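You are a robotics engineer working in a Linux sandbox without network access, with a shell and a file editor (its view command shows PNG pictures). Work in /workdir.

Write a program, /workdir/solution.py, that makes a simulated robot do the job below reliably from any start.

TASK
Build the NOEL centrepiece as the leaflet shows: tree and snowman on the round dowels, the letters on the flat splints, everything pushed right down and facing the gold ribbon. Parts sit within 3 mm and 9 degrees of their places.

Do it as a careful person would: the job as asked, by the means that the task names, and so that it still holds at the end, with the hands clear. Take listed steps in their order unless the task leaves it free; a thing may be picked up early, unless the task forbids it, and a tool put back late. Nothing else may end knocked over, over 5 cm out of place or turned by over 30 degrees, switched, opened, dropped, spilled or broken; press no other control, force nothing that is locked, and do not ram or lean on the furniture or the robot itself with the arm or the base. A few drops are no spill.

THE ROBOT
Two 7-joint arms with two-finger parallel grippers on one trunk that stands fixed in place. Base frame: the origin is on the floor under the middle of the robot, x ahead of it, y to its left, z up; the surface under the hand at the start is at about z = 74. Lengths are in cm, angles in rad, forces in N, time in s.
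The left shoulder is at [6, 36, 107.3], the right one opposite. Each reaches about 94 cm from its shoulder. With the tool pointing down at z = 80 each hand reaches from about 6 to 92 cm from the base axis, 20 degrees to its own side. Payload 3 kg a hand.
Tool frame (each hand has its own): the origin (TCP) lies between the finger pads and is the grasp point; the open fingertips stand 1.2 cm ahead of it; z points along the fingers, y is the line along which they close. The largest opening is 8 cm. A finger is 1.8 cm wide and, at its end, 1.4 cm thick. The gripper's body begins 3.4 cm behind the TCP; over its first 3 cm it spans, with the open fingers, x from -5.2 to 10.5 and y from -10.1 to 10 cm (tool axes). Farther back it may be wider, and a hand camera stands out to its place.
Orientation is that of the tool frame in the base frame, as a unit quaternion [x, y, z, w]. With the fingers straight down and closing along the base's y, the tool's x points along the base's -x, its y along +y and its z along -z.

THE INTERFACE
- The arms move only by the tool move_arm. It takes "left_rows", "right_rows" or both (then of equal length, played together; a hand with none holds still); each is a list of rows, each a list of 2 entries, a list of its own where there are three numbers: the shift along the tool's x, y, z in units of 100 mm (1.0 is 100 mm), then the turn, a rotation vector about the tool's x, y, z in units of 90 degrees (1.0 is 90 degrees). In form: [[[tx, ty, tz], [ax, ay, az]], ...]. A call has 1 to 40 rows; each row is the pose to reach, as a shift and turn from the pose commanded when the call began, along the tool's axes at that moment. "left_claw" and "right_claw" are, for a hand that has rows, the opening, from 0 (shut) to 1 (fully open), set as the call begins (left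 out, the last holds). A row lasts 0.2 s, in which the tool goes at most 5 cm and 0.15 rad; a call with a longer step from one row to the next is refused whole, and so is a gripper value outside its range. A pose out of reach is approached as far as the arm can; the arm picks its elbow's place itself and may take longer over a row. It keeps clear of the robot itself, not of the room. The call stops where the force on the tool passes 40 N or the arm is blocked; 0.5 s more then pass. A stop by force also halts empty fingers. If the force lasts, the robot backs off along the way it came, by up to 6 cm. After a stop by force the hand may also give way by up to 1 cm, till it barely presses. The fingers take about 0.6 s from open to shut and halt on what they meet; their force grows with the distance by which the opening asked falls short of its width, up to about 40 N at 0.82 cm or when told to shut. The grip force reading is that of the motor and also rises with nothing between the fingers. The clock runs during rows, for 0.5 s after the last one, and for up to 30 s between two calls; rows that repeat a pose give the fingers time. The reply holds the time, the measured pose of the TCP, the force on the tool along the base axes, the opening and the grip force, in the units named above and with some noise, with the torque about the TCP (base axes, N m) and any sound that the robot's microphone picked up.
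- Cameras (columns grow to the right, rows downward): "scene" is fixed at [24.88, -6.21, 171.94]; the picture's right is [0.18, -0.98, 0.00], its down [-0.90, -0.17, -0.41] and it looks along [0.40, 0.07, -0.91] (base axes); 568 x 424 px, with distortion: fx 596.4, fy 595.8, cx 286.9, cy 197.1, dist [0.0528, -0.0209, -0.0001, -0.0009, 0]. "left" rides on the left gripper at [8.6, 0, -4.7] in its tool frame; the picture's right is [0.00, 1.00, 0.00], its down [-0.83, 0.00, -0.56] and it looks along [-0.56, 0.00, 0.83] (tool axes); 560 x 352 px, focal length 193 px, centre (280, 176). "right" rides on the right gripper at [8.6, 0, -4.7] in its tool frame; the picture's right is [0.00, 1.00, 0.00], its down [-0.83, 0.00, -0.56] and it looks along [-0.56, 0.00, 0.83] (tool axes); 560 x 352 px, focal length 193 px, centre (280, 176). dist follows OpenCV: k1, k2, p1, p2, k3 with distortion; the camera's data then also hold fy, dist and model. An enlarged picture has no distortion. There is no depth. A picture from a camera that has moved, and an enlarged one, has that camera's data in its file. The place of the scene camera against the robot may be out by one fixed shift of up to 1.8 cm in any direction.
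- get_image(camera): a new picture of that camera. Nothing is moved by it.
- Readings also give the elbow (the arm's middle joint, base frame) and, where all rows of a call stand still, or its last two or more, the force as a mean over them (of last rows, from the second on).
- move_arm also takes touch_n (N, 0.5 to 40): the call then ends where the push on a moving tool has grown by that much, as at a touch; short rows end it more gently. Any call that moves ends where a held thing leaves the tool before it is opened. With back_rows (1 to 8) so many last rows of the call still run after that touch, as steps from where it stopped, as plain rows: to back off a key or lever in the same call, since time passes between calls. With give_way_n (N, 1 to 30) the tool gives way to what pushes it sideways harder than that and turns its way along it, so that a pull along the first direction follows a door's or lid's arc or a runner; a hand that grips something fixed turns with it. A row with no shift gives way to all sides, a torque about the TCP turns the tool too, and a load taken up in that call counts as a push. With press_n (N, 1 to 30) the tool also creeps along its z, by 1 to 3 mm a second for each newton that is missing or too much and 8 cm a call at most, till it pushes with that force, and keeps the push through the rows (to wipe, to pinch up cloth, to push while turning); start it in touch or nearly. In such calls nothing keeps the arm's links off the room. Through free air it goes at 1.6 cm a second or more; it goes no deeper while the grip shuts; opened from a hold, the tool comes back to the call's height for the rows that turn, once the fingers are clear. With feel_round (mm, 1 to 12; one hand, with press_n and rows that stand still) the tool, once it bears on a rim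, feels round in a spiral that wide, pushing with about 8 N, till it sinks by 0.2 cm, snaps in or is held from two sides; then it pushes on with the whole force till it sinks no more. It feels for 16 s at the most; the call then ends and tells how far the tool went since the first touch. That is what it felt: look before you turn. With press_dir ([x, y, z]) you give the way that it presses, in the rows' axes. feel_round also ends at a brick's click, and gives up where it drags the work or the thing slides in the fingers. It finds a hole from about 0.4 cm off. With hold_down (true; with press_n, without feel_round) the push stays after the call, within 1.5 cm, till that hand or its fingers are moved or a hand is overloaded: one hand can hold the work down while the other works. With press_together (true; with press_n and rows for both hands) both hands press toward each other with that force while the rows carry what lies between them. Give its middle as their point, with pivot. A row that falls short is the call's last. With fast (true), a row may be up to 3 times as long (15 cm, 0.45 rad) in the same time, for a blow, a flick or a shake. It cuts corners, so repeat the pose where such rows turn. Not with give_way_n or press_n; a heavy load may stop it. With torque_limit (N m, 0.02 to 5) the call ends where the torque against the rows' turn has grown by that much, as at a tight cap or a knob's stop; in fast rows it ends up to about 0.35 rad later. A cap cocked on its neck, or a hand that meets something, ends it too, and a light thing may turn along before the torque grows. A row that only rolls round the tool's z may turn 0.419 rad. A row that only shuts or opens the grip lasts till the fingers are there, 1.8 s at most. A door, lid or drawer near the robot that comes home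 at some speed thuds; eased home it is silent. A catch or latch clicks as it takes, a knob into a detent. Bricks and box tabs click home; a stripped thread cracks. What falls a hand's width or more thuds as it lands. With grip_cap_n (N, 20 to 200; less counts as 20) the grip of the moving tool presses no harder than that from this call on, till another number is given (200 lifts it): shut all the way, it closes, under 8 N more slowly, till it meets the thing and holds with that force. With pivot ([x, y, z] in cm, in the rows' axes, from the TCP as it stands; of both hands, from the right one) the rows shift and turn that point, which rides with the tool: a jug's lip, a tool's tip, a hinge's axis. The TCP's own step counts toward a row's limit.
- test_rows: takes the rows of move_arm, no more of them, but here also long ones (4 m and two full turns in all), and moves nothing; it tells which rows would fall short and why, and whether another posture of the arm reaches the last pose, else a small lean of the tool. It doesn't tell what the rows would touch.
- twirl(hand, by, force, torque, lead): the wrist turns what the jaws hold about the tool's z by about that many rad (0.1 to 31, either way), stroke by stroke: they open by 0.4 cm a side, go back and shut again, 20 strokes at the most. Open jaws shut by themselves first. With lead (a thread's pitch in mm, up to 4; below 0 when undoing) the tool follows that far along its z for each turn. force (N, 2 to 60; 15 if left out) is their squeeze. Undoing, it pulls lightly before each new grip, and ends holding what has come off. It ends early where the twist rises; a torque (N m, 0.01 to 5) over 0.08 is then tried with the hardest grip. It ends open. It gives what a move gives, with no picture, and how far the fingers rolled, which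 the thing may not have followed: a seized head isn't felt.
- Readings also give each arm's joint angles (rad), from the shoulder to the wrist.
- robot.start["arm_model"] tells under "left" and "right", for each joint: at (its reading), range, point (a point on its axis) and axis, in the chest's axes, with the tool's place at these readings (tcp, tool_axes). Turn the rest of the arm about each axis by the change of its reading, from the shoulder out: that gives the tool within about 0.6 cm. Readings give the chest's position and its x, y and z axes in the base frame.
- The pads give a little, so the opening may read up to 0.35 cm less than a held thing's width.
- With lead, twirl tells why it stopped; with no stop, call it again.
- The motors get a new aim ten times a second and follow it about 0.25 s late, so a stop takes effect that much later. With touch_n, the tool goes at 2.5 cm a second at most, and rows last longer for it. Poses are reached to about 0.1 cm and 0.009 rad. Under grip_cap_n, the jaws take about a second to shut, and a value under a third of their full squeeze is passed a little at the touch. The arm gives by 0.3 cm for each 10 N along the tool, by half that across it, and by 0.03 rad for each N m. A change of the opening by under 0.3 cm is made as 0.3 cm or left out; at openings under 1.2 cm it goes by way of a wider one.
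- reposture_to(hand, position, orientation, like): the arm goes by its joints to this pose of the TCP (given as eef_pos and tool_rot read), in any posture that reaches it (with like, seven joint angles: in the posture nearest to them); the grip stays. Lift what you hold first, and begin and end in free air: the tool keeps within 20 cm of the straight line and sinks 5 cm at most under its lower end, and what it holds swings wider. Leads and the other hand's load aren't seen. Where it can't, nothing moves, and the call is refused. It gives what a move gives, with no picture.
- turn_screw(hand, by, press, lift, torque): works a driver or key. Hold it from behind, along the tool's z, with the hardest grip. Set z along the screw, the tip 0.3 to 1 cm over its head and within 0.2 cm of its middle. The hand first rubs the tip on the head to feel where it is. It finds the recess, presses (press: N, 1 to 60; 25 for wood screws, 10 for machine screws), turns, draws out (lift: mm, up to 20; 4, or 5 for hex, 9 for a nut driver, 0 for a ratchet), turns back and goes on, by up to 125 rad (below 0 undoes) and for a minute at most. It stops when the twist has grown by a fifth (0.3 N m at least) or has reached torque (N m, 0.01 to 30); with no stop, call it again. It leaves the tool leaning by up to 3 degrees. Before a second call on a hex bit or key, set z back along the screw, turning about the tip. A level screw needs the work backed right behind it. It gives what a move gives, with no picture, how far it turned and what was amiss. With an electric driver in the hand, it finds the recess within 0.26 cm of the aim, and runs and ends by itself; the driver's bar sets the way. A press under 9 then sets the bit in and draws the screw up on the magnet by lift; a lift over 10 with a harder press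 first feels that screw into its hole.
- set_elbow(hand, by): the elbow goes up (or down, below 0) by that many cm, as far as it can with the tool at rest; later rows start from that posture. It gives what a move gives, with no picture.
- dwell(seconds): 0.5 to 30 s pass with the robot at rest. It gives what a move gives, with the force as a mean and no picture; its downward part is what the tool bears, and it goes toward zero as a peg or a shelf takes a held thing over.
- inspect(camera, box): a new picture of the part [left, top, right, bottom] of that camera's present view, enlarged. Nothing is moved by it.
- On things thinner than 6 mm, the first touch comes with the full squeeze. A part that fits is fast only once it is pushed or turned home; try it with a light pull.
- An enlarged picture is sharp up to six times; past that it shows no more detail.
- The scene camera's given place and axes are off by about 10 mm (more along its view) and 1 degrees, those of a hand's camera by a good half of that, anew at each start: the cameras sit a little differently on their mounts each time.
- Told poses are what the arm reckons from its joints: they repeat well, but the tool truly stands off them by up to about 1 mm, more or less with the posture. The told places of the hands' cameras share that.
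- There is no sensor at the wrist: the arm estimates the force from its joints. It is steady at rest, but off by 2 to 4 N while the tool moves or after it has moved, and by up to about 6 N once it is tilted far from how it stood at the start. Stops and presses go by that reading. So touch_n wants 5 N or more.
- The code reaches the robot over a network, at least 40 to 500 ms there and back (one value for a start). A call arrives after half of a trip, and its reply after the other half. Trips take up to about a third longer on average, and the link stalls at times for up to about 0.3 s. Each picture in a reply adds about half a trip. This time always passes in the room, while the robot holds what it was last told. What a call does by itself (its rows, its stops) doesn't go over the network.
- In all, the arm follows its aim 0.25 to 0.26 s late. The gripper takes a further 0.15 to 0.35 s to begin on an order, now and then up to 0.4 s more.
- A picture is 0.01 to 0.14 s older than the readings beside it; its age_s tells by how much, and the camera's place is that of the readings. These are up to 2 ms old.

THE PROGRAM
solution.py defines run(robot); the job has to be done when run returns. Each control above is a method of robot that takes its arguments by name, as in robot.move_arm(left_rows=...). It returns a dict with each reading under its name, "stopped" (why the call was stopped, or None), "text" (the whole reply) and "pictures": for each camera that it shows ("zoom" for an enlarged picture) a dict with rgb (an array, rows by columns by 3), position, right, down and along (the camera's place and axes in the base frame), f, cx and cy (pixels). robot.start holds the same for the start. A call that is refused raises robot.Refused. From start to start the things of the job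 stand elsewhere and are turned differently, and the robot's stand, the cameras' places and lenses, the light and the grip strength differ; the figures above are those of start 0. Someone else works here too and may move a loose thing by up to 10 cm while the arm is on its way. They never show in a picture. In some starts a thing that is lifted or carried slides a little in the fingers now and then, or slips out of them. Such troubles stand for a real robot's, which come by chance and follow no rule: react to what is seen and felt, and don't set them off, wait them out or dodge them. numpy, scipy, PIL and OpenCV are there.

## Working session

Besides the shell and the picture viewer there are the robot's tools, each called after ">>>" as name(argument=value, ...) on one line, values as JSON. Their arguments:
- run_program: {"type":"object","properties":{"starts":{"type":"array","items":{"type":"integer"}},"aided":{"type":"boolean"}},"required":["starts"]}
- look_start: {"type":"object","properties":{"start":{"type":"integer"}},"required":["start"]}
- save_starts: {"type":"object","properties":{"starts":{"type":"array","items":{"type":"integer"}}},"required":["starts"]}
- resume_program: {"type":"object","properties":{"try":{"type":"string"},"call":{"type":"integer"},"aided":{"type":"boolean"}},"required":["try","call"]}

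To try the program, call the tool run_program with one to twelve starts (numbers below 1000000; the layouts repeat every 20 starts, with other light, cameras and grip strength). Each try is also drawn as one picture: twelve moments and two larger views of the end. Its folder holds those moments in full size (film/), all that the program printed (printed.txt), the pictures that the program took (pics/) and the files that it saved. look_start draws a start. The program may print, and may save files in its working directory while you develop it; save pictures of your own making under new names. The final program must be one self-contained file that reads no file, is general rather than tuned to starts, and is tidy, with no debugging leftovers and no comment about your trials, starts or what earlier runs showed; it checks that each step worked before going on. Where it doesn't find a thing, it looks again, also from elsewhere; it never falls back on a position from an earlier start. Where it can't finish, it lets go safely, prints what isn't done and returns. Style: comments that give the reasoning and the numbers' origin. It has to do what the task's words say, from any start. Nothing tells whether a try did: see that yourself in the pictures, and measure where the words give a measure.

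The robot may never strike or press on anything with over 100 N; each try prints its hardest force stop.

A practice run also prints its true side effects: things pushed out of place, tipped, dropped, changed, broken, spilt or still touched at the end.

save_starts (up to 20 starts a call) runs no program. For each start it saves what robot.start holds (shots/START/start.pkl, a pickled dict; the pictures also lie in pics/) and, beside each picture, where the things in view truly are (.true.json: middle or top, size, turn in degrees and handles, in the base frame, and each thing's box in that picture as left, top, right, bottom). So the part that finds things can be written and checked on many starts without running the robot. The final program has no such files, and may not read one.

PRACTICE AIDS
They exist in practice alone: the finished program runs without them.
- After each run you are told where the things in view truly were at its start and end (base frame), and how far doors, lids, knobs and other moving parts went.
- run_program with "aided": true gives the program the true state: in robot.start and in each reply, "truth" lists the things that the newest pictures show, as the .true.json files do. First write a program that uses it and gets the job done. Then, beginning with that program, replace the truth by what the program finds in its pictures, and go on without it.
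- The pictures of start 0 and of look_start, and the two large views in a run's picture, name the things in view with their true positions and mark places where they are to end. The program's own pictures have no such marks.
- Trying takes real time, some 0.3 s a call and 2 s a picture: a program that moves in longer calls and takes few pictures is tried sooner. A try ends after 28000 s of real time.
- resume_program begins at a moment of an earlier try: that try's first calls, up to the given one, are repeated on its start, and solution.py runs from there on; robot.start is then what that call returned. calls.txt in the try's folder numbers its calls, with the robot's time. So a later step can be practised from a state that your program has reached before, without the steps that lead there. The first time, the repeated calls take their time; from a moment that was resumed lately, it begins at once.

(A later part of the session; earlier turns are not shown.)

```bash
cd /workdir/dev; cat hook_log.py hook_let.py sub.py; cat lib.py | head -80; cat evalplan.py; cat resume.txt
```

```text
# ---- dev hook: logging
import pickle, time, os, traceback
np.set_printoptions(precision=2,suppress=True,linewidth=200)
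LOG=open('log.txt','w'); ST=dict(t=0,calls=0,n=0,truth=[]); FITS=[]; RT={}
def log(*a): print('%4d %5.0f'%(ST['calls'],ST['t']),*a,file=LOG,flush=True)
class Spy:
    def __init__(s,r): s.r=r; s.start=r.start; s.Refused=r.Refused
    def __getattr__(s,k):
        f=getattr(s.r,k)
        def g(**kw):
            ST['calls']+=1
            t0=time.time(); r=f(**kw); e=RT.setdefault(k,[0,0]); e[0]+=1; e[1]+=time.time()-t0
            ST['t']=r.get('time_s',ST['t'])
            if r.get('truth'): ST['truth']=r['truth']
            if k=='move_arm':
                n='left' if 'left_rows' in kw else 'right'
                tail=[l for l in r['text'].split('\n') if 'heard' in l or 'sound' in l]
                if r['stopped'] or tail: log('   STOP',(r['stopped'] or '').split(';')[0][11:],tail,r[n+'_eef_pos'],r[n+'_contact_force'])
            if k=='test_rows' and 'short' in r['text']: log('   test',r['text'][:170])
            return r
        return g
def draw(shape,placed,view,others=(),warp=np.eye(4)):
    img=np.ascontiguousarray(np.uint8(np.clip(view.rgb,0,255)))
    index,crease,points,pixels,normals=outline(shape,warp@placed,view,[*others,*in_the_way(view,shape)])
    if len(index)<2: return img
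    off,sure=find_edges(view,pixels,normals,shape.paints[index],crease,0.08*np.median(view.scale(points)))
    for p,s in zip(pixels,sure):
        cv2.circle(img,tuple(int(round(x)) for x in p*16),24,(0,255,255) if s>0.5 else (255,0,255),-1,cv2.LINE_AA,4)
    return img
_bfit=Bench.fit
def bfit(self,thing,guess,views,**o):
    r=_bfit(self,thing,guess,views,**o); FITS.append((thing,guess,views,o,r,self.solids(thing,self.leaflet)[1:])); return r
Bench.fit=bfit
def dump(tag,thing):
    F=[f for f in FITS if f[0] is thing]
    if not F: return ''
    thing,guess,views,o,(X,sc,seen),others=max(F,key=lambda f:f[4][1]); ST['n']+=1
    name='%03d_%s_%s'%(ST['n'],tag,thing.name[4:].replace("'s ",'_').replace(' ','_'))
    os.makedirs('ov',exist_ok=True)
    if views: cv2.imwrite('ov/'+name+'.jpg',np.hstack([draw(thing.shape,X,v,others,squashed(v,o.get('squash',(1,))[0])) for v in views[:2]])[...,::-1])
    pickle.dump(dict(guess=guess,X=X,o=o,thing=thing.name,others=[(t.name,t.pose) for t in JOB[0].bench.things if t.pose is not None and t is not thing],frame=JOB[0].bench.frame,
        views=[dict(tool=v.tool,camera=v.camera,f=v.f,middle=v.middle,jpg=cv2.imencode('.png',np.uint8(np.clip(v.rgb,0,255)))[1],opening=v.opening,gains=v.gains,load=v.load and (v.load.part.name,v.load.pose)) for v in views]),open('ov/'+name+'.pkl','wb'))
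    d=apply(X,thing.shape.middle)-apply(guess,thing.shape.middle)
    return '[%d] sc %.2f seen %.0f d %s r %s n%d'%(ST['n'],sc,seen,d,np.degrees(rotvec_of(X@inverse(guess))).round(1),len(F))
def wrapm(cls,name,after=None,before=None):
    f=getattr(cls,name)
    def g(self,*a,**k):
        if before: before(self,*a,**k)
        try: r=f(self,*a,**k)
        except Mishap as e:
            if after: after(self,'MISHAP',*a,**k)
            log('  MISHAP',name,e); raise
        if after: after(self,r,*a,**k)
        return r
    setattr(cls,name,g)
def pl(s,r,poses,**o):
    if r and 'short' in r: log('   play',r,'miss %.2f %.3f'%gap(poses[-1],s.measured),'trim',s.trim[:3,3])
wrapm(Arm,'play',pl)
def clear(*a,**k): FITS.clear()
def say(p):
    g=p.grip.tool; y,l=yaw_and_lean(p.goal@g); y0,l0=yaw_and_lean(p.part.pose@g)
    return f"{p.part.name} {p.arm.name} cost {p.cost:.2f} w {p.grip.width:.1f} open {p.opening:.1f} at {(g[:3,3]+.3*g[:3,2]).round(1)} from {p.part.place().round(1)} yaw {np.degrees(y0):.0f} to {p.goal[:3,3].round(1)} yaw {np.degrees(y):.0f} lean {np.degrees(l[:2]).round()} rise {p.rise:.2f}"
def ih(s,r,arm):
    rel='' if isinstance(r,str) else 'rel %s %s'%(((r@arm.load.grip.tool)@pose(EZ*.3))[:3,3]-EZ*.3,np.degrees(rotvec_of(r@arm.load.grip.tool)).round(1))
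    log('   hand w',arm.width,'N',arm.squeeze,rel,dump('hand',arm.load.part).split(' d ')[0],'n',len(FITS),'z %.2f'%arm.measured[2,3],'F',arm.force)
wrapm(Job,'in_hand',ih,clear)
wrapm(Job,'sight',lambda s,r,arm,part,h: log('   sight',r if isinstance(r,str) else r-apply(s.bench.frame,part.seat+EZ*part.depth),dump('peg',part.peg) if part.peg else ''),clear)
wrapm(Job,'examine',lambda s,r,arm,part: log('  examine',part.name,'' if part.pose is None else (apply(inverse(s.bench.frame),part.place())-part.seat-part.shape.middle,'yaw %.1f tilt %.1f'%(np.degrees(yaw_of(part.pose)),np.degrees(tilt_of(part.pose)))),dump('exam',part).split(' d ')[0]),clear)
wrapm(Job,'pick',None,lambda s,p: log('PICK',say(p),'q',p.arm.joints))
wrapm(Job,'lower',lambda s,r,arm,g,z,st: log('   lower',r if isinstance(r,str) else '%.2f lat %s'%(r,(arm.measured-g)[:3,3])))
wrapm(Job,'next_step'); wrapm(Job,'insert'); wrapm(Job,'set_down')
wrapm(Job,'calibrate',lambda s,r,arm,p: log('calib',arm.name,r if r is None or isinstance(r,str) else r[:3,3]))
def rf(s,r,thing,views,close=True):
    if close or not r: log('   refit',thing.name,r,dump('refit',thing))
wrapm(Bench,'refit',rf,clear)
def fnd(s,r,views):
    log('find: missing',[t.name for t in s.things if t.pose is None],'found',[(t.name,t.place().round(1).tolist(),round(np.degrees(tilt_of(t.pose)))) for t in ST['miss'] if t.pose is not None] if len(ST['miss'])<6 else '','cpu %.0f'%(time.process_time()-ST['c']))
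    if len(ST['miss'])<6 or any(t.pose is None for t in s.things):
        ST['n']+=1; os.makedirs('ov',exist_ok=True)
        pickle.dump(dict(missing=[t.name for t in ST['miss']],poses=[t.pose for t in s.things],done=[p.done for p in s.parts],frame=s.frame,views=[dict(tool=v.tool,camera=v.camera,f=v.f,middle=v.middle,jpg=cv2.imencode('.jpg',np.uint8(np.clip(v.rgb,0,255)),[1,97])[1],opening=v.opening,gains=v.gains,load=None) for v in views]),open('ov/%03d_find.pkl'%ST['n'],'wb'))
    FITS.clear()
def fnd0(s,views): ST['miss']=[t for t in s.things if t.pose is None]; ST['c']=time.process_time()
wrapm(Bench,'find',fnd,fnd0)
def checkpoint(s,part):
    pickle.dump(dict(frame=s.bench.frame,poses=[t.pose for t in s.bench.things],done=[p.done for p in s.bench.parts],arms=[(a.mount,a.gains,a.trim,a.aim) for a in s.arms],call=ST['calls']),open('state_%02d.pkl'%s.bench.parts.index(part),'wb'))
    log('== BUILD',s.bench.parts.index(part),part.name)
wrapm(Job,'build',None,checkpoint)
JOB=[]
def run(robot):
    job=Job(Spy(robot)); JOB.append(job); t0=time.time()
    if robot.start['time_s']>1:
        S=pickle.load(open(open('/workdir/dev/resume.txt').read().strip(),'rb'))
        ST['calls']=S['call']
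        def prepare():
            job.bench=Bench(S['frame'])
            for t,p in zip(job.bench.things,S['poses']): t.pose=p
            for t,d in zip(job.bench.parts,S['done']): t.done=d
            for a,v in zip(job.arms,S['arms']): a.mount,a.gains,a.trim,a.aim=v; a.read(robot.start)
        job.prepare=prepare
    job.work()
    log('END cpu %.0f real %.0f'%(time.process_time(),time.time()-t0),{k:(v[0],round(v[1])) for k,v in RT.items()})
def series(arm,cmd,cap,n=7):
    for k in range(4):
        arm.attempt(*[arm.aim]*2,opening=cmd,grip_cap_n=cap); out=[(arm.width,arm.squeeze)]
        for _ in range(n): arm.read(arm.robot.dwell(seconds=0.5)); out.append((arm.width,arm.squeeze))
        log('   series',round(cmd,2),cap,' '.join('%.2f/%.1f'%o for o in out))
        if arm.width<cmd+0.03 and np.ptp([o[0] for o in out[-5:]])<0.05 or k==3: return
        arm.attempt(*[arm.aim]*5,opening=cmd+1.2)
def exact(arm,goal):
    arm.move(goal,step=1.0); e=(goal-arm.measured)[:3,3]
    arm.aim=arm.measured; arm.move(goal); log('   exact',e,'->',(goal-arm.measured)[:3,3])
def work(job):
    job.prepare(); b=job.bench
    for idx,w,cmd in ((14,2.0,1.55),(15,1.6,1.25),(16,2.0,1.55),(17,2.0,1.55)):
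        part=b.parts[idx]; part.grips=[g for g in part.grips if g.width==w]
        try:
            for k in range(3):
                plan=job.next_step(part); arm=plan.arm; direct=gap(plan.goal,b.seat(part))[0]<0.01
                oc=arm.claw; arm.claw=lambda o,**k: series(arm,cmd,200)
                try: job.pick(plan)
                finally: arm.claw=oc
                if direct: break
                job.set_down(plan)
            seat=plan.goal; hover=shifted(seat@inverse(arm.load.pose),EZ*(part.depth+4))
            entry=pose(job.sight(arm,part,hover),seat[:3,:3]); arm.move(*job.over(arm,hover))
            tool=inverse(job.in_hand(arm)); arm.move(shifted(entry,EZ*1.2)@tool,step=1.5); best=(9,0)
            for dx in (0,0.06,-0.06,0.12,-0.12,0.18,-0.18,None):
                tool=inverse(job.in_hand(arm)); g=shifted(entry,(best[1] if dx is None else dx,0,0))@tool
                exact(arm,shifted(g,EZ*0.3)); arm.attempt(shifted(g,EZ*0.15),step=0.08); F0=arm.force
                for z in (-0.28,) if dx is not None else (-0.3,-0.5,-0.7,-0.9,-1.1,-1.25):
                    why=arm.attempt(shifted(g,EZ*z),step=0.08); lag=(arm.measured-shifted(g,EZ*z))[:3,3]
                    log('    dx',dx,'z',z,'lag',lag,'F',arm.force-F0,'w',arm.width,arm.squeeze)
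                if dx is None: break
                best=min(best,(lag[2]+0.03*(arm.force-F0)[2]+0.2*abs(dx),dx))
                arm.attempt(shifted(g,EZ*0.4),step=0.3)
            job.in_hand(arm); job.let_go(arm,seat); job.examine(arm,part)
        except Mishap as e: log('fail',e); job.recover()
Job.work=work
def sub(f,a,b,n=1):
    f='/workdir/dev/'+f
    s=open(f).read(); assert a in s,(f,a); assert n!=1 or s.count(a)==1,('many',f,a); open(f,'w').write(s.replace(a,b))
import sys,glob,pickle
G={}
for f in sorted(glob.glob('/workdir/dev/src/*.py')): exec(compile(open(f).read(),f,'exec'),globals())
np.set_printoptions(precision=3,suppress=True,linewidth=200)
class FakeArm:
    def __init__(s,mount,width=8,gains=None): s.mount=mount; s.width=width; s.load=None; s.gains=np.ones(3) if gains is None else gains
def mkview(d,mount,gains=None):
    cam=d['tool']@MOUNT
    return View(dict(position=cam[:3,3],right=cam[:3,0],down=cam[:3,1],along=cam[:3,2],f=d['f'],cx=d['middle'][0],cy=d['middle'][1],rgb=d['rgb']),FakeArm(mount,d['opening'],gains))
STARTS=(0,2,4,7,10,11,15,19)
def load(s,r='012'): return pickle.load(open(f'/workdir/runs/{r}_start{s}/survey.pkl','rb'))
import sys,time; sys.path.insert(0,'/workdir/dev')
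from evalsearch import *
import os
class R:
    start={n+k:v for n in('left','right') for k,v in (('_tool_rot',[0,1,0,0]),('_eef_pos',[50,0,100]),('_contact_force',[0,0,0]),('_gripper_width',8),('_grasp_force',0),('_joint angles',[0]*7))}
arms=[]; arms+=[Arm(R,'left',arms),Arm(R,'right',arms)]
def bench_of(s):
    D,views=survey_views(s); b=Bench(D['cal']['left']['plinth']); f=f'/tmp/bench{s}.pkl'
    if os.path.exists(f):
        for t,p in zip(b.things,pickle.load(open(f,'rb'))): t.pose=p
    else:
        t0=time.time(); b.find(views); print('find %.1f'%(time.time()-t0),'missing',[t.name for t in b.things if t.pose is None])
        pickle.dump([t.pose for t in b.things],open(f,'wb'))
    return b
def say(p):
    g=p.grip.tool; y,l=yaw_and_lean(p.goal@g)
    return f"{p.part.name[4:]:16s} {p.arm.name[0]} cost {p.cost:.2f} w {p.grip.width:.1f} open {p.opening:.1f} at {(g[:3,3]+.3*g[:3,2]).round(1)} put yaw {np.degrees(y):.0f} lean {np.degrees(l[:2]).round()} rise {p.rise:.2f}"
if __name__=='__main__':
  for s in map(int,sys.argv[1:]):
    b=bench_of(s); print('start',s)
    for part in b.parts:
        t0=time.time(); P=Planner(b,arms,part).to_seat(part.pose)
        print(say(P[0]) if P else part.name+' NONE',len(P),'%.1fs'%(time.time()-t0))
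        part.pose=b.seat(part)
/workdir/runs/026_start4/state_14.pkl
```

```bash
cd /workdir/runs; ls; cut -c1-190 029_start4/log.txt | head -150
```

```text
002_start1
003_start4
004_start4
005_start0
006_start0
007_start0
008_start0
009_start0
010_start0
011_start0
011_start7
012_start0
012_start10
012_start11
012_start15
012_start19
012_start2
012_start4
012_start7
013_start4
014_start4
015_start4
016_start4
017_start4
018_start0
018_start1
018_start11
018_start14
018_start17
018_start3
019_start0
020_start4
021_start4
022_start4
023_start4
024_start4
025_start4
026_start4
027_start4
028_start4
029_start4
 787     0 PICK the N right cost 1.59 w 2.0 open 3.4 at [0.  0.  5.3] from [ 49.2 -43.7  77.8] yaw -15 to [42.2  0.7 77.6] yaw 90 lean [-24.   0.] rise 0.00 q [-1.84  0.1   2.14  2.85 -0.24 
 790   983    refit the N True [1] sc 0.99 seen 20 d [0.04 0.02 0.04] r [-0.1  0.3 -0.1] n1
 793   987    refit the N True [2] sc 0.99 seen 18 d [ 0.02  0.01 -0.  ] r [0. 0. 0.] n1
 794   989    STOP row 2 (right hand): the held thing left the tool [] [51.08, -44.08, 80.35] [2.2, 1.6, 0.6]
 801   997    series 1.55 200 1.58/1.3 1.62/2.0 1.62/2.9 1.62/2.4 1.66/3.3 1.62/2.3 1.62/3.1 1.66/3.2
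 810  1009    series 1.55 200 1.44/4.5 1.44/4.8 1.44/5.0 1.44/4.1 1.44/4.8 1.40/4.8 1.40/4.2 1.44/3.4
 811  1009    hand w 1.44 N 3.4 rel [-0.06  0.07  0.09] [ 0.2 -0.1  0.1] [3] sc 0.99 seen 17 n 1 z 80.43 F [2.4 1.6 0.9]
 814  1013    hand w 1.44 N 4.2 rel [-0.09  0.06  0.16] [ 0.1 -0.3  0.2] [4] sc 0.99 seen 16 n 1 z 83.39 F [1.5 0.  0.3]
 820  1021    sight [-0.02  0.02  0.02] [5] sc 0.67 seen 4 d [-0.1  -0.03  0.01] r [-0.   0.1 -0.5] n1
 822  1023    hand w 1.4 N 3.9 rel [-0.14  0.06  0.34] [ 0.1 -1.3  0.2] [6] sc 0.98 seen 16 n 1 z 97.12 F [-0.7  0.4 -1. ]
 824  1026    hand w 1.4 N 4.3 rel [-0.22  0.07  0.39] [ 0.2 -0.8  0. ] [7] sc 0.98 seen 16 n 1 z 85.83 F [-0.1  2.1  0.1]
 826  1028    exact [-0.02 -0.03 -0.02] -> [-0.02 -0.01 -0.02]
 828  1031     dx 0 z -0.28 lag [-0.01  0.    0.07] F [ 0.5 -0.5 -0.2] w 1.4 3.9
 830  1033    hand w 1.4 N 4.3 rel [-0.21  0.07  0.39] [ 0.2 -0.8  0. ] [8] sc 0.98 seen 16 n 1 z 85.10 F [-1.   0.6 -1.1]
 832  1035    exact [-0.01 -0.   -0.03] -> [-0.01 -0.01 -0.03]
 834  1038     dx 0.06 z -0.28 lag [0.01 0.   0.02] F [ 0.  -0.3  0.6] w 1.4 3.8
 836  1040    hand w 1.4 N 4.6 rel [-0.21  0.06  0.39] [ 0.2 -0.8  0.1] [9] sc 0.98 seen 14 n 1 z 85.15 F [-1.4 -0.1 -2.3]
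 838  1042    exact [ 0.04  0.06 -0.01] -> [-0.05 -0.01  0.05]
 840  1046     dx -0.06 z -0.28 lag [0.02 0.01 0.02] F [-0.4 -0.5  3.3] w 1.44 4.8
 842  1047    hand w 1.44 N 5.1 rel [-0.18  0.07  0.4 ] [ 0.2 -1.6  0. ] [10] sc 0.99 seen 17 n 1 z 85.05 F [-0.3  0.2 -1.7]
 844  1049    exact [-0.01  0.   -0.02] -> [-0.06  0.    0.07]
 846  1053     dx 0.12 z -0.28 lag [0.03 0.02 0.01] F [ 0.2 -0.3  1.9] w 1.4 4.4
 848  1054    hand w 1.44 N 5.3 rel [-0.11  0.07  0.26] [ 0.3 -2.5  0.1] [11] sc 0.98 seen 17 n 1 z 85.05 F [-0.3  0.  -0.8]
 850  1057    exact [-0.09 -0.02  0.06] -> [0.01 0.02 0.03]
 852  1060     dx -0.12 z -0.28 lag [-0.04  0.01  0.06] F [-0.3 -0.4  1.7] w 1.4 2.8
 854  1061    hand w 1.44 N 5.1 rel [0.04 0.06 0.25] [ 0.3 -4.2  0.1] [12] sc 0.98 seen 18 n 1 z 84.98 F [-1.2  2.4 -0.7]
 856  1064    exact [ 0.09 -0.05  0.01] -> [-0.02  0.01  0.02]
 858  1067     dx 0.18 z -0.28 lag [ 0.03 -0.07  0.06] F [0.2 0.1 2.3] w 1.44 4.8
 860  1068    hand w 1.4 N 4.4 rel [0.18 0.07 0.18] [ 0.2 -5.2  0.2] [13] sc 0.97 seen 18 n 1 z 84.87 F [-1.7  1.1 -2.6]
 862  1071    exact [-0.04  0.1   0.01] -> [-0.03 -0.05 -0.02]
 864  1074     dx -0.18 z -0.28 lag [-0.01  0.07  0.09] F [1.3 1.1 2.3] w 1.4 4.6
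 866  1076    hand w 1.44 N 4.5 rel [0.36 0.07 0.16] [ 0.2 -6.4  0.1] [14] sc 0.99 seen 17 n 1 z 84.72 F [-1.7  1.4 -1.7]
 868  1078    exact [ 0.01 -0.02 -0.  ] -> [ 0.01 -0.03  0.01]
 870  1081     dx None z -0.3 lag [-0.02  0.04  0.05] F [-0.5  0.2  3.1] w 1.44 5.4
 871  1083     dx None z -0.5 lag [-0.01  0.06  0.02] F [-0.8  0.3  3.3] w 1.44 4.8
 872  1084     dx None z -0.7 lag [-0.    0.07  0.04] F [-0.7  0.1  2.7] w 1.4 4.5
 873  1086     dx None z -0.9 lag [-0.02  0.05  0.1 ] F [-0.1  0.2  4.4] w 1.44 4.7
 874  1087     dx None z -1.1 lag [-0.02  0.07  0.08] F [-0.6  0.3  4.2] w 1.44 5.5
 875  1088     dx None z -1.25 lag [-0.    0.09  0.1 ] F [-0.6  0.6  5.1] w 1.48 5.9
 876  1088    hand w 1.48 N 5.9 rel [0.67 0.06 0.08] [ 0.3 -5.8 -0.1] [15] sc 0.79 seen 17 n 6 z 83.04 F [-3.1  0.2  4. ]
 884  1100   examine the N (array([ 0.12,  0.09, -0.  ]), 'yaw 1.3 tilt 0.2') [16] sc 0.98 seen 81
 885  1100 PICK the O right cost 0.50 w 2.0 open 3.4 at [0.  0.  5.3] from [ 43.5 -29.1  77.8] yaw 117 to [ 43.8 -36.   74.8] yaw 45 lean [ 0. -0.] rise 0.00 q [-1.28 -0.13  2.04  2.54  0.21
 888  1110    refit the O True [17] sc 0.99 seen 16 d [-0.01 -0.01  0.05] r [-0.1 -0.3  0.2] n1
 891  1115    refit the O True [18] sc 1.00 seen 18 d [-0.05 -0.01 -0.02] r [-0.  -0.   0.1] n1
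 892  1117    STOP row 3 (right hand): the held thing left the tool [] [43.47, -29.0, 80.32] [-0.1, 1.4, 1.5]
 899  1125    series 1.25 200 1.04/16.0 1.04/15.9 1.04/15.6 1.04/15.5 1.04/16.0 1.04/15.7 1.04/15.6 1.04/15.3
 900  1125    hand w 1.04 N 15.3 rel [ 0.05  0.09 -0.  ] [0.6 0.3 0.1] [19] sc 0.98 seen 17 n 1 z 80.37 F [-0.2  1.7  1.3]
 903  1128    hand w 1.04 N 16.3 rel [ 0.05  0.08 -0.  ] [0.5 0.1 0.3] [20] sc 0.99 seen 17 n 1 z 83.38 F [-1.4  1.8 -1.5]
 905  1132    hand w 1.04 N 15.6 rel [ 0.05  0.08 -0.  ] [0.6 0.1 0.4] [21] sc 0.99 seen 17 n 1 z 81.84 F [0.6 3.  1.5]
 910  1139 PICK the L right cost 3.43 w 1.6 open 3.0 at [0.  1.4 5.2] from [ 50.8 -27.9  77.8] yaw -177 to [ 42.2 -19.1  77.6] yaw -0 lean [ -0. -36.] rise 0.00 q [-1.4   0.28  1.24  2.74 -0
 913  1148    refit the L True [22] sc 0.99 seen 26 d [-0.04 -0.06  0.09] r [ 0.2 -0.1 -0.1] n1
 916  1152    refit the L True [23] sc 0.98 seen 24 d [-0.   -0.    0.02] r [-0.   0.2 -0.1] n1
 917  1154    STOP row 3 (right hand): the held thing left the tool [] [50.96, -29.32, 80.29] [1.2, 1.3, 4.4]
 924  1162    series 1.25 200 0.94/13.1 1.30/1.1 1.33/2.5 1.33/3.0 1.33/3.0 1.33/3.5 1.37/2.9 1.37/3.2
 926  1166    STOP row 3 (right hand): the held thing left the tool [] [50.96, -29.32, 80.3] [0.9, 1.3, 2.9]
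 933  1174    series 1.25 200 0.94/22.6 1.30/1.2 1.26/0.1 1.33/2.5 1.33/2.7 1.33/2.3 1.33/3.1 1.33/2.4
 935  1178    STOP row 3 (right hand): the held thing left the tool [] [50.99, -29.32, 80.32] [1.1, 0.6, 3.9]
 942  1186    series 1.25 200 1.01/23.3 1.30/1.0 1.22/23.5 1.26/1.0 1.30/1.5 1.30/2.2 1.30/1.6 1.30/1.9
 944  1190    STOP row 3 (right hand): the held thing left the tool [] [51.02, -29.36, 80.35] [-1.0, 1.5, 2.9]
 951  1198    series 1.25 200 1.26/1.1 1.30/2.2 1.30/1.3 1.30/1.6 1.30/2.2 1.30/1.6 1.30/1.7 1.30/1.7
 952  1198    hand w 1.3 N 1.7 rel [0.01 0.05 0.13] [ 0.2 -0.2  0.1] [24] sc 0.98 seen 23 n 1 z 80.40 F [-1.   1.6  2.8]
 955  1201    hand w 1.3 N 1.8 rel [0.01 0.06 0.13] [ 0.2 -0.2  0.1] [25] sc 0.99 seen 23 n 1 z 83.61 F [ 0.2 -0.8  1.6]
 956  1201    test right hand would fall short: row 8 (row 8: joint 7 at its end (1 is at the shoulder); short by 0.4 cm and 0.89 rad; another posture of the arm reaches the last pose)
 956  1201    sight MISHAP [26] sc 0.00 seen 0 d [0. 0. 0.] r [0. 0. 0.] n1
 956  1201   MISHAP sight the L's splint is not in its place
 956  1201 fail the L's splint is not in its place
 959  1204    hand w 1.3 N 1.2 rel [0.01 0.05 0.13] [ 0.2 -0.2  0.1] [27] sc 0.99 seen 23 n 1 z 83.61 F [ 0.1 -0.7  1.5]
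 962  1212    hand w 1.3 N 2.0 rel [0.   0.05 0.15] [ 0.1  0.2 -0. ] [28] sc 0.99 seen 23 n 1 z 83.58 F [-0.9  1.7 -4.2]
 967  1219 PICK the O right cost 0.83 w 2.0 open 3.4 at [ 0.  -0.8  5.3] from [ 43.8 -36.   77.9] yaw 45 to [42.2 -7.4 77.6] yaw 90 lean [ 0. -0.] rise 0.00 q [-1.22  0.64  0.85  2.63 -0.81 
 970  1222    refit the O True [29] sc 1.00 seen 22 d [ 0.   -0.01  0.02] r [-0.  -0.3  0.6] n1
 973  1226    refit the O True [30] sc 0.99 seen 18 d [-0.01  0.02 -0.04] r [-0.2  0.2  0.1] n1
 974  1228    STOP row 2 (right hand): the held thing left the tool [] [43.21, -36.54, 80.34] [0.2, -0.8, 1.2]
 981  1236    series 1.55 200 1.40/5.0 1.44/5.1 1.40/4.6 1.44/4.3 1.40/4.5 1.44/4.6 1.40/4.6 1.44/4.3
 982  1236    hand w 1.44 N 4.3 rel [-0.1   0.06 -0.01] [ 0.3 -0.3  0.5] [31] sc 0.99 seen 16 n 1 z 80.35 F [ 0.2 -0.6  1. ]
 985  1240    hand w 1.44 N 4.8 rel [-0.12  0.06  0.07] [0.2 0.5 0.2] [32] sc 0.99 seen 17 n 1 z 83.36 F [-0.3  0.5 -2.4]
 991  1245    sight [-0.03  0.02  0.03] [33] sc 0.88 seen 8 d [-0.11 -0.03 -0.05] r [-0.1  0.1  0.8] n1
 993  1247    hand w 1.4 N 4.4 rel [-0.2   0.06  0.2 ] [0.2 1.9 0.3] [34] sc 0.97 seen 16 n 1 z 95.68 F [ 1.3  1.1 -0.8]
 995  1250    hand w 1.44 N 4.9 rel [-0.2   0.05  0.2 ] [0.3 2.4 0.5] [35] sc 0.98 seen 15 n 1 z 85.70 F [-0.5  0.6  0.6]
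 997  1253    exact [-0.02 -0.04 -0.02] -> [ 0.03  0.01 -0.01]
 999  1257     dx 0 z -0.28 lag [ 0.01 -0.01  0.31] F [-1.2 -0.2  6.7] w 1.51 22.4
1001  1258    hand w 1.48 N 23.2 rel [0.19 0.07 0.38] [0.5 1.  0.4] [36] sc 0.94 seen 18 n 2 z 84.90 F [-0.9 -0.3 -1. ]
1003  1260    exact [ 0.02  0.13 -0.04] -> [-0.   -0.01  0.06]
1005  1264     dx 0.06 z -0.28 lag [0.06 0.07 0.25] F [-1.6 -2.2  8.6] w 1.51 23.0
1007  1265    hand w 1.48 N 22.8 rel [0.18 0.08 0.43] [ 0.2  2.2 -0.1] [37] sc 0.95 seen 17 n 1 z 85.04 F [ 0.4  0.7 -1.8]
1009  1268    exact [-0.03 -0.05  0.  ] -> [-0.03 -0.03  0.  ]
1011  1271     dx -0.06 z -0.28 lag [ 0.03 -0.05  0.16] F [ 0.6 -2.6  8.6] w 1.48 23.5
1013  1272    hand w 1.51 N 23.2 rel [0.5  0.1  0.05] [ 0.5  1.7 -0.2] [38] sc 0.83 seen 18 n 1 z 85.10 F [ 0.7 -0.3 -0.3]
1015  1275    exact [ 0.02  0.13 -0.07] -> [-0.04 -0.16 -0.03]
1017  1278     dx 0.12 z -0.28 lag [0.05 0.17 0.3 ] F [ 0.4 -0.1  7.4] w 1.48 23.6
1019  1279    hand w 1.48 N 22.4 rel [0.37 0.11 0.6 ] [ 0.   1.2 -1. ] [39] sc 0.90 seen 18 n 2 z 84.71 F [-0.6 -0.7  1.4]
1021  1282    exact [-0.04 -0.14  0.1 ] -> [ 0.06 -0.02  0.04]
1023  1285     dx -0.12 z -0.28 lag [-0.04  0.05  0.08] F [ 1.1 -0.4  3.6] w 1.48 22.5
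1025  1287    hand w 1.51 N 23.3 rel [0.14 0.08 0.81] [ 0.1  2.5 -0.4] [40] sc 0.94 seen 18 n 1 z 85.35 F [ 1.2 -0.3 -2.8]
1027  1289    exact [ 0.05 -0.01  0.06] -> [ 0.   -0.01 -0.05]
1029  1292     dx 0.18 z -0.28 lag [0.02 0.   0.09] F [-0.8 -0.4  0.4] w 1.48 22.6
1031  1294    hand w 1.51 N 22.9 rel [0.41 0.13 0.4 ] [-0.6  1.4 -1.4] [41] sc 0.86 seen 18 n 1 z 85.58 F [-1.5  1.  -2.2]
1033  1296    exact [-0.    0.03 -0.09] -> [ 0.03  0.02 -0.  ]
1035  1299     dx -0.18 z -0.28 lag [0.05 0.   0.17] F [-1.5 -3.2  8.6] w 1.48 23.4
1037  1301    hand w 1.51 N 22.3 rel [0.32 0.12 0.53] [-0.3  1.8 -1.3] [42] sc 0.91 seen 18 n 1 z 85.05 F [-2.1  1.5 -1.3]
1039  1303    exact [ 0.02 -0.02 -0.01] -> [ 0.01 -0.02 -0.01]
1041  1306     dx None z -0.3 lag [-0.04  0.03  0.15] F [-1.  -1.   7.3] w 1.51 22.6
1042  1308     dx None z -0.5 lag [-0.03  0.07  0.19] F [-3.3 -2.   9.4] w 1.48 23.0
1043  1309     dx None z -0.7 lag [0.02 0.08 0.31] F [-3.3 -2.2 11.5] w 1.48 22.9
1044  1311     dx None z -0.9 lag [0.05 0.09 0.42] F [-3.9 -1.8 14.9] w 1.51 22.9
1045  1312     dx None z -1.1 lag [0.09 0.08 0.57] F [-4.  -1.7 19.8] w 1.51 23.4
1046  1314     dx None z -1.25 lag [0.11 0.11 0.51] F [-2.9 -0.1 19.2] w 1.51 22.8
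1047  1314    hand w 1.51 N 22.8 rel [0.21 0.11 0.65] [-1.7  1.  -0.2] [43] sc 0.84 seen 19 n 1 z 84.12 F [-4.9  1.4 18.5]
1055  1325   examine the O (array([ 0.13, -0.  , -0.  ]), 'yaw -0.3 tilt 0.3') [44] sc 0.96 seen 70
1056  1325 PICK the E right cost 1.18 w 2.0 open 3.4 at [0.  0.  5.3] from [ 35.9 -46.1  77.8] yaw 28 to [ 37.8 -44.   74.8] yaw 90 lean [-12.  -0.] rise 0.00 q [-0.21 -0.06  0.86  2.67  0.0
1059  1335    refit the E True [45] sc 0.99 seen 19 d [0.05 0.03 0.07] r [-0.2  0.1  0.1] n1
1062  1339    refit the E True [46] sc 1.00 seen 26 d [-0.01  0.03 -0.02] r [-0.  0. -0.] n1
1070  1349    series 1.55 200 1.62/3.1 1.62/2.9 1.62/2.5 1.62/1.9 1.58/1.9 1.62/2.1 1.66/3.0 1.62/2.7
1072  1353    STOP row 2 (right hand): the held thing left the tool [] [35.94, -46.01, 80.33] [0.3, 2.9, 0.1]
1079  1361    series 1.55 200 1.66/0.1 1.08/12.8 1.58/2.0 1.62/2.2 1.58/2.2 1.58/2.1 1.58/2.4 1.58/2.2
1081  1364    STOP row 2 (right hand): the held thing left the tool [] [35.92, -46.0, 80.35] [0.6, 2.0, 0.0]
1088  1372    series 1.55 200 1.44/4.1 1.40/3.7 1.40/3.9 1.40/4.0 1.40/4.4 1.40/3.6 1.40/3.7 1.40/3.7
1089  1372    hand w 1.4 N 3.7 rel [-0.04  0.07  0.04] [0.2 0.1 0.1] [47] sc 1.00 seen 22 n 1 z 80.43 F [0.7 2.2 0. ]
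1092  1376    hand w 1.4 N 4.4 rel [-0.03  0.07  0.03] [0.3 0.1 0.1] [48] sc 0.98 seen 24 n 1 z 83.37 F [0.1 0.6 0.1]
1094  1380    hand w 1.4 N 3.7 rel [-0.03  0.06  0.03] [0.3 0.2 0.2] [49] sc 0.99 seen 23 n 1 z 81.91 F [-1.3  0.6  0.2]
1099  1387    test right hand would fall short: row 7, 8, 9, 10 (row 7: the arm would meet the robot's body; short by 0.1 cm and 0.855 rad; another posture of the arm reaches the last pose)
1100  1387    test right hand would fall short: row 7, 8, 9, 10 (row 7: the arm would meet the robot's body; short by 0.1 cm and 1.972 rad; another posture of the arm reaches the last pose)
1101  1387    test right hand would fall short: row 6, 7, 8, 9 (row 6: the arm would meet the robot's body; short by 0.1 cm and 0.611 rad; another posture of the arm reaches the last pose)
1102  1387    test right hand would fall short: row 6, 7, 8, 9 (row 6: joint 7 at its end (1 is at the shoulder); short by 0.2 cm and 0.297 rad; another posture of the arm reaches the last 
1103  1387    test right hand would fall short: row 7, 8, 9, 10, 11, 12, 13, 14, 15, 16, 17 (row 7: joint 4, 7 at its end (1 is at the shoulder); short by 0.2 cm and 2.164 rad; another post
1104  1387    test right hand would fall short: row 7, 8, 9, 10, 11, 12, 13 (row 7: the arm would meet the robot's body; short by 0.1 cm and 0.838 rad; another posture of the arm reaches th
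1105  1387 PICK the E right cost 0.94 w 2.0 open 3.4 at [0.  0.  5.3] from [ 37.8 -44.   77.9] yaw 90 to [ 37.8 -44.   74.8] yaw 135 lean [8. 8.] rise 0.00 q [-0.59 -0.05  0.29  2.92 -0.72  
1108  1398    refit the E True [50] sc 0.99 seen 26 d [0.05 0.06 0.  ] r [-0.2 -0.2  0.2] n1
1111  1402    refit the E True [51] sc 0.99 seen 17 d [-0.01  0.    0.02] r [-0.  -0.   0.4] n1
1112  1404    STOP row 3 (right hand): the held thing left the tool [] [37.9, -43.92, 80.47] [2.6, -1.3, 1.7]
1119  1412    series 1.55 200 1.48/3.3 1.48/3.2 1.48/2.5 1.48/2.8 1.48/2.9 1.48/3.0 1.48/2.2 1.48/3.6
1120  1412    hand w 1.48 N 3.6 rel [0.01 0.04 0.12] [0.3 0.3 0.8] [52] sc 0.99 seen 17 n 1 z 80.52 F [ 2.  -1.5 -0.6]
1123  1415    hand w 1.48 N 3.8 rel [0.04 0.03 0.1 ] [0.4 0.  0.9] [53] sc 0.98 seen 17 n 1 z 83.50 F [ 0.2 -0.1 -2.8]
1125  1418    hand w 1.48 N 3.8 rel [0.02 0.04 0.12] [0.4 0.3 0.9] [54] sc 0.99 seen 17 n 1 z 81.95 F [-1.3  0.1  0.8]
1130  1426    test right hand would fall short: row 6, 7, 8, 9 (row 6: joint 2, 7 at its end (1 is at the shoulder); short by 0.3 cm and 1.239 rad; another posture of the arm reaches the la
1131  1426    test right hand would fall short: row 6, 7, 8, 9 (row 6: joint 7 at its end (1 is at the shoulder); short by 0.1 cm and 1.169 rad; another posture of the arm reaches the last 
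1132  1426    test right hand would fall short: row 6, 7, 8, 9 (row 6: joint 2, 7 at its end (1 is at the shoulder); short by 0.1 cm and 1.274 rad; another posture of the arm reaches the la
1133  1426    test right hand would fall short: row 7, 8, 9, 10 (row 7: joint 2, 7 at its end (1 is at the shoulder); short by 0.1 cm and 1.326 rad; another posture of the arm reaches the l
1134  1426    test right hand would fall short: row 6, 7, 8, 9 (row 6: joint 2, 7 at its end (1 is at the shoulder); short by 0.2 cm and 1.222 rad; another posture of the arm reaches the la
1135  1426    test right hand would fall short: row 6, 7, 8, 9 (row 6: joint 2, 7 at its end (1 is at the shoulder); short by 0.2 cm and 1.222 rad; another posture of the arm reaches the la
1136  1426    test right hand would fall short: row 6, 7, 8, 9, 10 (row 6: joint 2, 7 at its end (1 is at the shoulder); short by 0.2 cm and 1.222 rad; another posture of the arm reaches th
1137  1426 PICK the E right cost 0.94 w 2.0 open 3.4 at [0.  0.  5.3] from [ 37.8 -44.   77.9] yaw 135 to [ 37.8 -44.   74.8] yaw 135 lean [8. 8.] rise 0.00 q [-0.21 -0.01 -0.05  2.82  0.2  
1140  1435    refit the E True [55] sc 0.99 seen 26 d [ 0.1  -0.01  0.04] r [ 0.  -0.2  0.8] n1
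1143  1439    refit the E True [56] sc 0.99 seen 17 d [-0.02  0.03 -0.01] r [-0.1 -0.1 -0.3] n1
1144  1440    STOP row 2 (right hand): the held thing left the tool [] [37.94, -43.98, 80.35] [1.0, -0.6, 2.2]
1151  1448    series 1.55 200 1.44/4.3 1.40/4.5 1.40/3.4 1.40/3.6 1.40/3.9 1.40/4.3 1.40/3.6 1.40/3.7
1152  1448    hand w 1.4 N 3.7 rel [-0.06  0.04  0.03] [ 0.4 -0.   0.8] [57] sc 0.99 seen 17 n 1 z 80.42 F [ 1.1 -0.2  2.4]
1155  1452    hand w 1.4 N 4.0 rel [-0.06  0.04  0.02] [ 0.5 -0.2  1. ] [58] sc 0.98 seen 17 n 1 z 83.38 F [ 0.7 -1.5 -1.2]
1157  1453    hand w 1.4 N 3.5 rel [-0.05  0.05  0.02] [ 0.4 -0.1  0.4] [59] sc 0.98 seen 17 n 1 z 81.88 F [ 0.3 -0.4  1.5]
```

```bash
cd /workdir/runs; grep -h END */log.txt | cut -c1-250; grep -H series 02[2-8]*/log.txt | cut -c1-170 | head -60
```

```text
 431   618 END cpu 164 real 452
 173   994 END cpu 282 real 514 {'test_rows': (23, 6), 'move_arm': (85, 190), 'get_image': (3, 2), 'inspect': (55, 26), 'dwell': (7, 9)}
1204  1473 END cpu 37 real 865 {'move_arm': (372, 661), 'test_rows': (98, 22), 'get_image': (14, 7), 'inspect': (248, 110), 'dwell': (26, 30)}
 977  1221 END cpu 12 real 374 {'test_rows': (16, 20), 'move_arm': (125, 313), 'get_image': (2, 1), 'inspect': (38, 20), 'dwell': (10, 10)}
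 946  1176 END cpu 13 real 317 {'move_arm': (212, 177), 'test_rows': (16, 2), 'get_image': (16, 5), 'inspect': (112, 39), 'dwell': (144, 82)}
027_start4/log.txt: 800   996    series 1.0 200 1.15/10 1.15/9 1.15/10 1.15/9 1.15/9 1.15/9
027_start4/log.txt: 901  1130    series 0 20 1.01/18 1.01/18 1.01/18 1.01/18 1.01/18 1.01/17
028_start4/log.txt: 464   587    series 4.0 200 3.78/3.6 4.14/1.2 3.28/5.7 3.96/1.2 3.96/1.2 3.96/1.3 3.96/1.1 3.96/1.3 3.96/1.5 3.96/1.2
028_start4/log.txt: 495   624    series 3.6 200 3.02/8.4 3.02/9.1 3.49/4.8 3.85/3.2 3.82/3.9 3.64/2.4 3.46/4.6 3.82/2.4 3.74/3.5 3.42/3.9
028_start4/log.txt: 526   661    series 3.2 200 2.70/11.2 3.20/2.6 3.38/3.7 3.31/4.4 3.31/3.8 3.31/3.6 3.31/3.4 3.31/4.0 3.31/3.9 3.31/4.4
028_start4/log.txt: 557   697    series 4.0 200 3.78/3.1 3.92/2.7 4.10/1.6 4.03/0.8 3.96/1.4 3.96/1.0 3.96/1.7 3.96/1.7 3.96/1.3 3.96/1.1
028_start4/log.txt: 589   735    series 3.6 200 3.49/2.7 3.46/3.2 3.46/2.8 3.46/2.9 3.46/2.8 3.46/3.5 3.46/3.0 3.46/3.4 3.46/3.5 3.46/3.3
028_start4/log.txt: 620   771    series 3.2 200 3.28/20.2 3.24/5.1 3.35/6.1 3.38/4.2 2.66/10.1 2.77/12.5 3.35/3.7 3.31/3.7 3.31/3.3 3.31/4.0
028_start4/log.txt: 652   813    series 2.9 200 2.77/3.9 2.74/3.3 2.74/3.3 2.74/3.6 2.74/2.5 2.74/2.8 2.74/2.7 2.74/2.8 2.74/2.6 2.74/2.3
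028_start4/log.txt: 683   850    series 2.55 200 2.45/6.7 2.45/5.3 2.45/5.1 2.45/5.7 2.45/5.3 2.45/5.4 2.45/5.7 2.45/5.7 2.45/4.8 2.45/5.5
028_start4/log.txt: 715   887    series 2.9 200 2.77/4.1 2.70/2.6 2.81/19.6 2.99/2.4 2.99/2.3 2.99/2.1 2.99/2.3 2.99/2.3 2.99/2.0 2.99/2.4
028_start4/log.txt: 746   924    series 2.55 200 2.09/11.6 2.66/3.6 2.66/3.5 2.66/3.4 2.66/3.2 2.66/3.6 2.66/3.3 2.66/3.0 2.66/3.6 2.66/4.0
028_start4/log.txt: 777   962    series 1.45 200 1.08/13.1 1.51/3.5 1.51/3.2 1.51/3.6 1.51/3.2 1.51/3.7 1.51/3.7 1.51/3.6 1.55/4.5 1.51/4.6
028_start4/log.txt: 808  1002    series 1.3 200 1.26/6.7 1.26/6.5 1.26/6.3 1.26/6.6 1.26/6.3 1.26/6.4 1.26/6.6 1.26/6.2 1.26/6.2 1.26/6.7
028_start4/log.txt: 839  1042    series 1.45 200 1.33/5.8 1.33/5.4 1.30/5.2 1.30/5.0 1.30/5.5 1.30/5.2 1.30/5.5 1.30/5.1 1.30/4.9 1.30/5.0
028_start4/log.txt: 870  1081    series 1.3 200 1.30/6.8 1.26/7.0 1.26/6.5 1.26/6.2 1.26/6.4 1.26/5.9 1.26/6.2 1.26/6.0 1.26/5.9 1.26/6.4
028_start4/log.txt: 901  1121    series 1.45 200 1.33/5.3 1.33/5.1 1.33/5.0 1.33/5.0 1.33/5.2 1.33/4.8 1.33/5.3 1.33/4.8 1.33/5.4 1.33/5.8
028_start4/log.txt: 932  1158    series 1.3 200 1.01/17.4 1.37/5.3 1.44/3.8 1.44/4.1 1.44/3.4 1.44/3.8 1.44/3.6 1.44/3.9 1.44/3.9 1.40/3.4
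```

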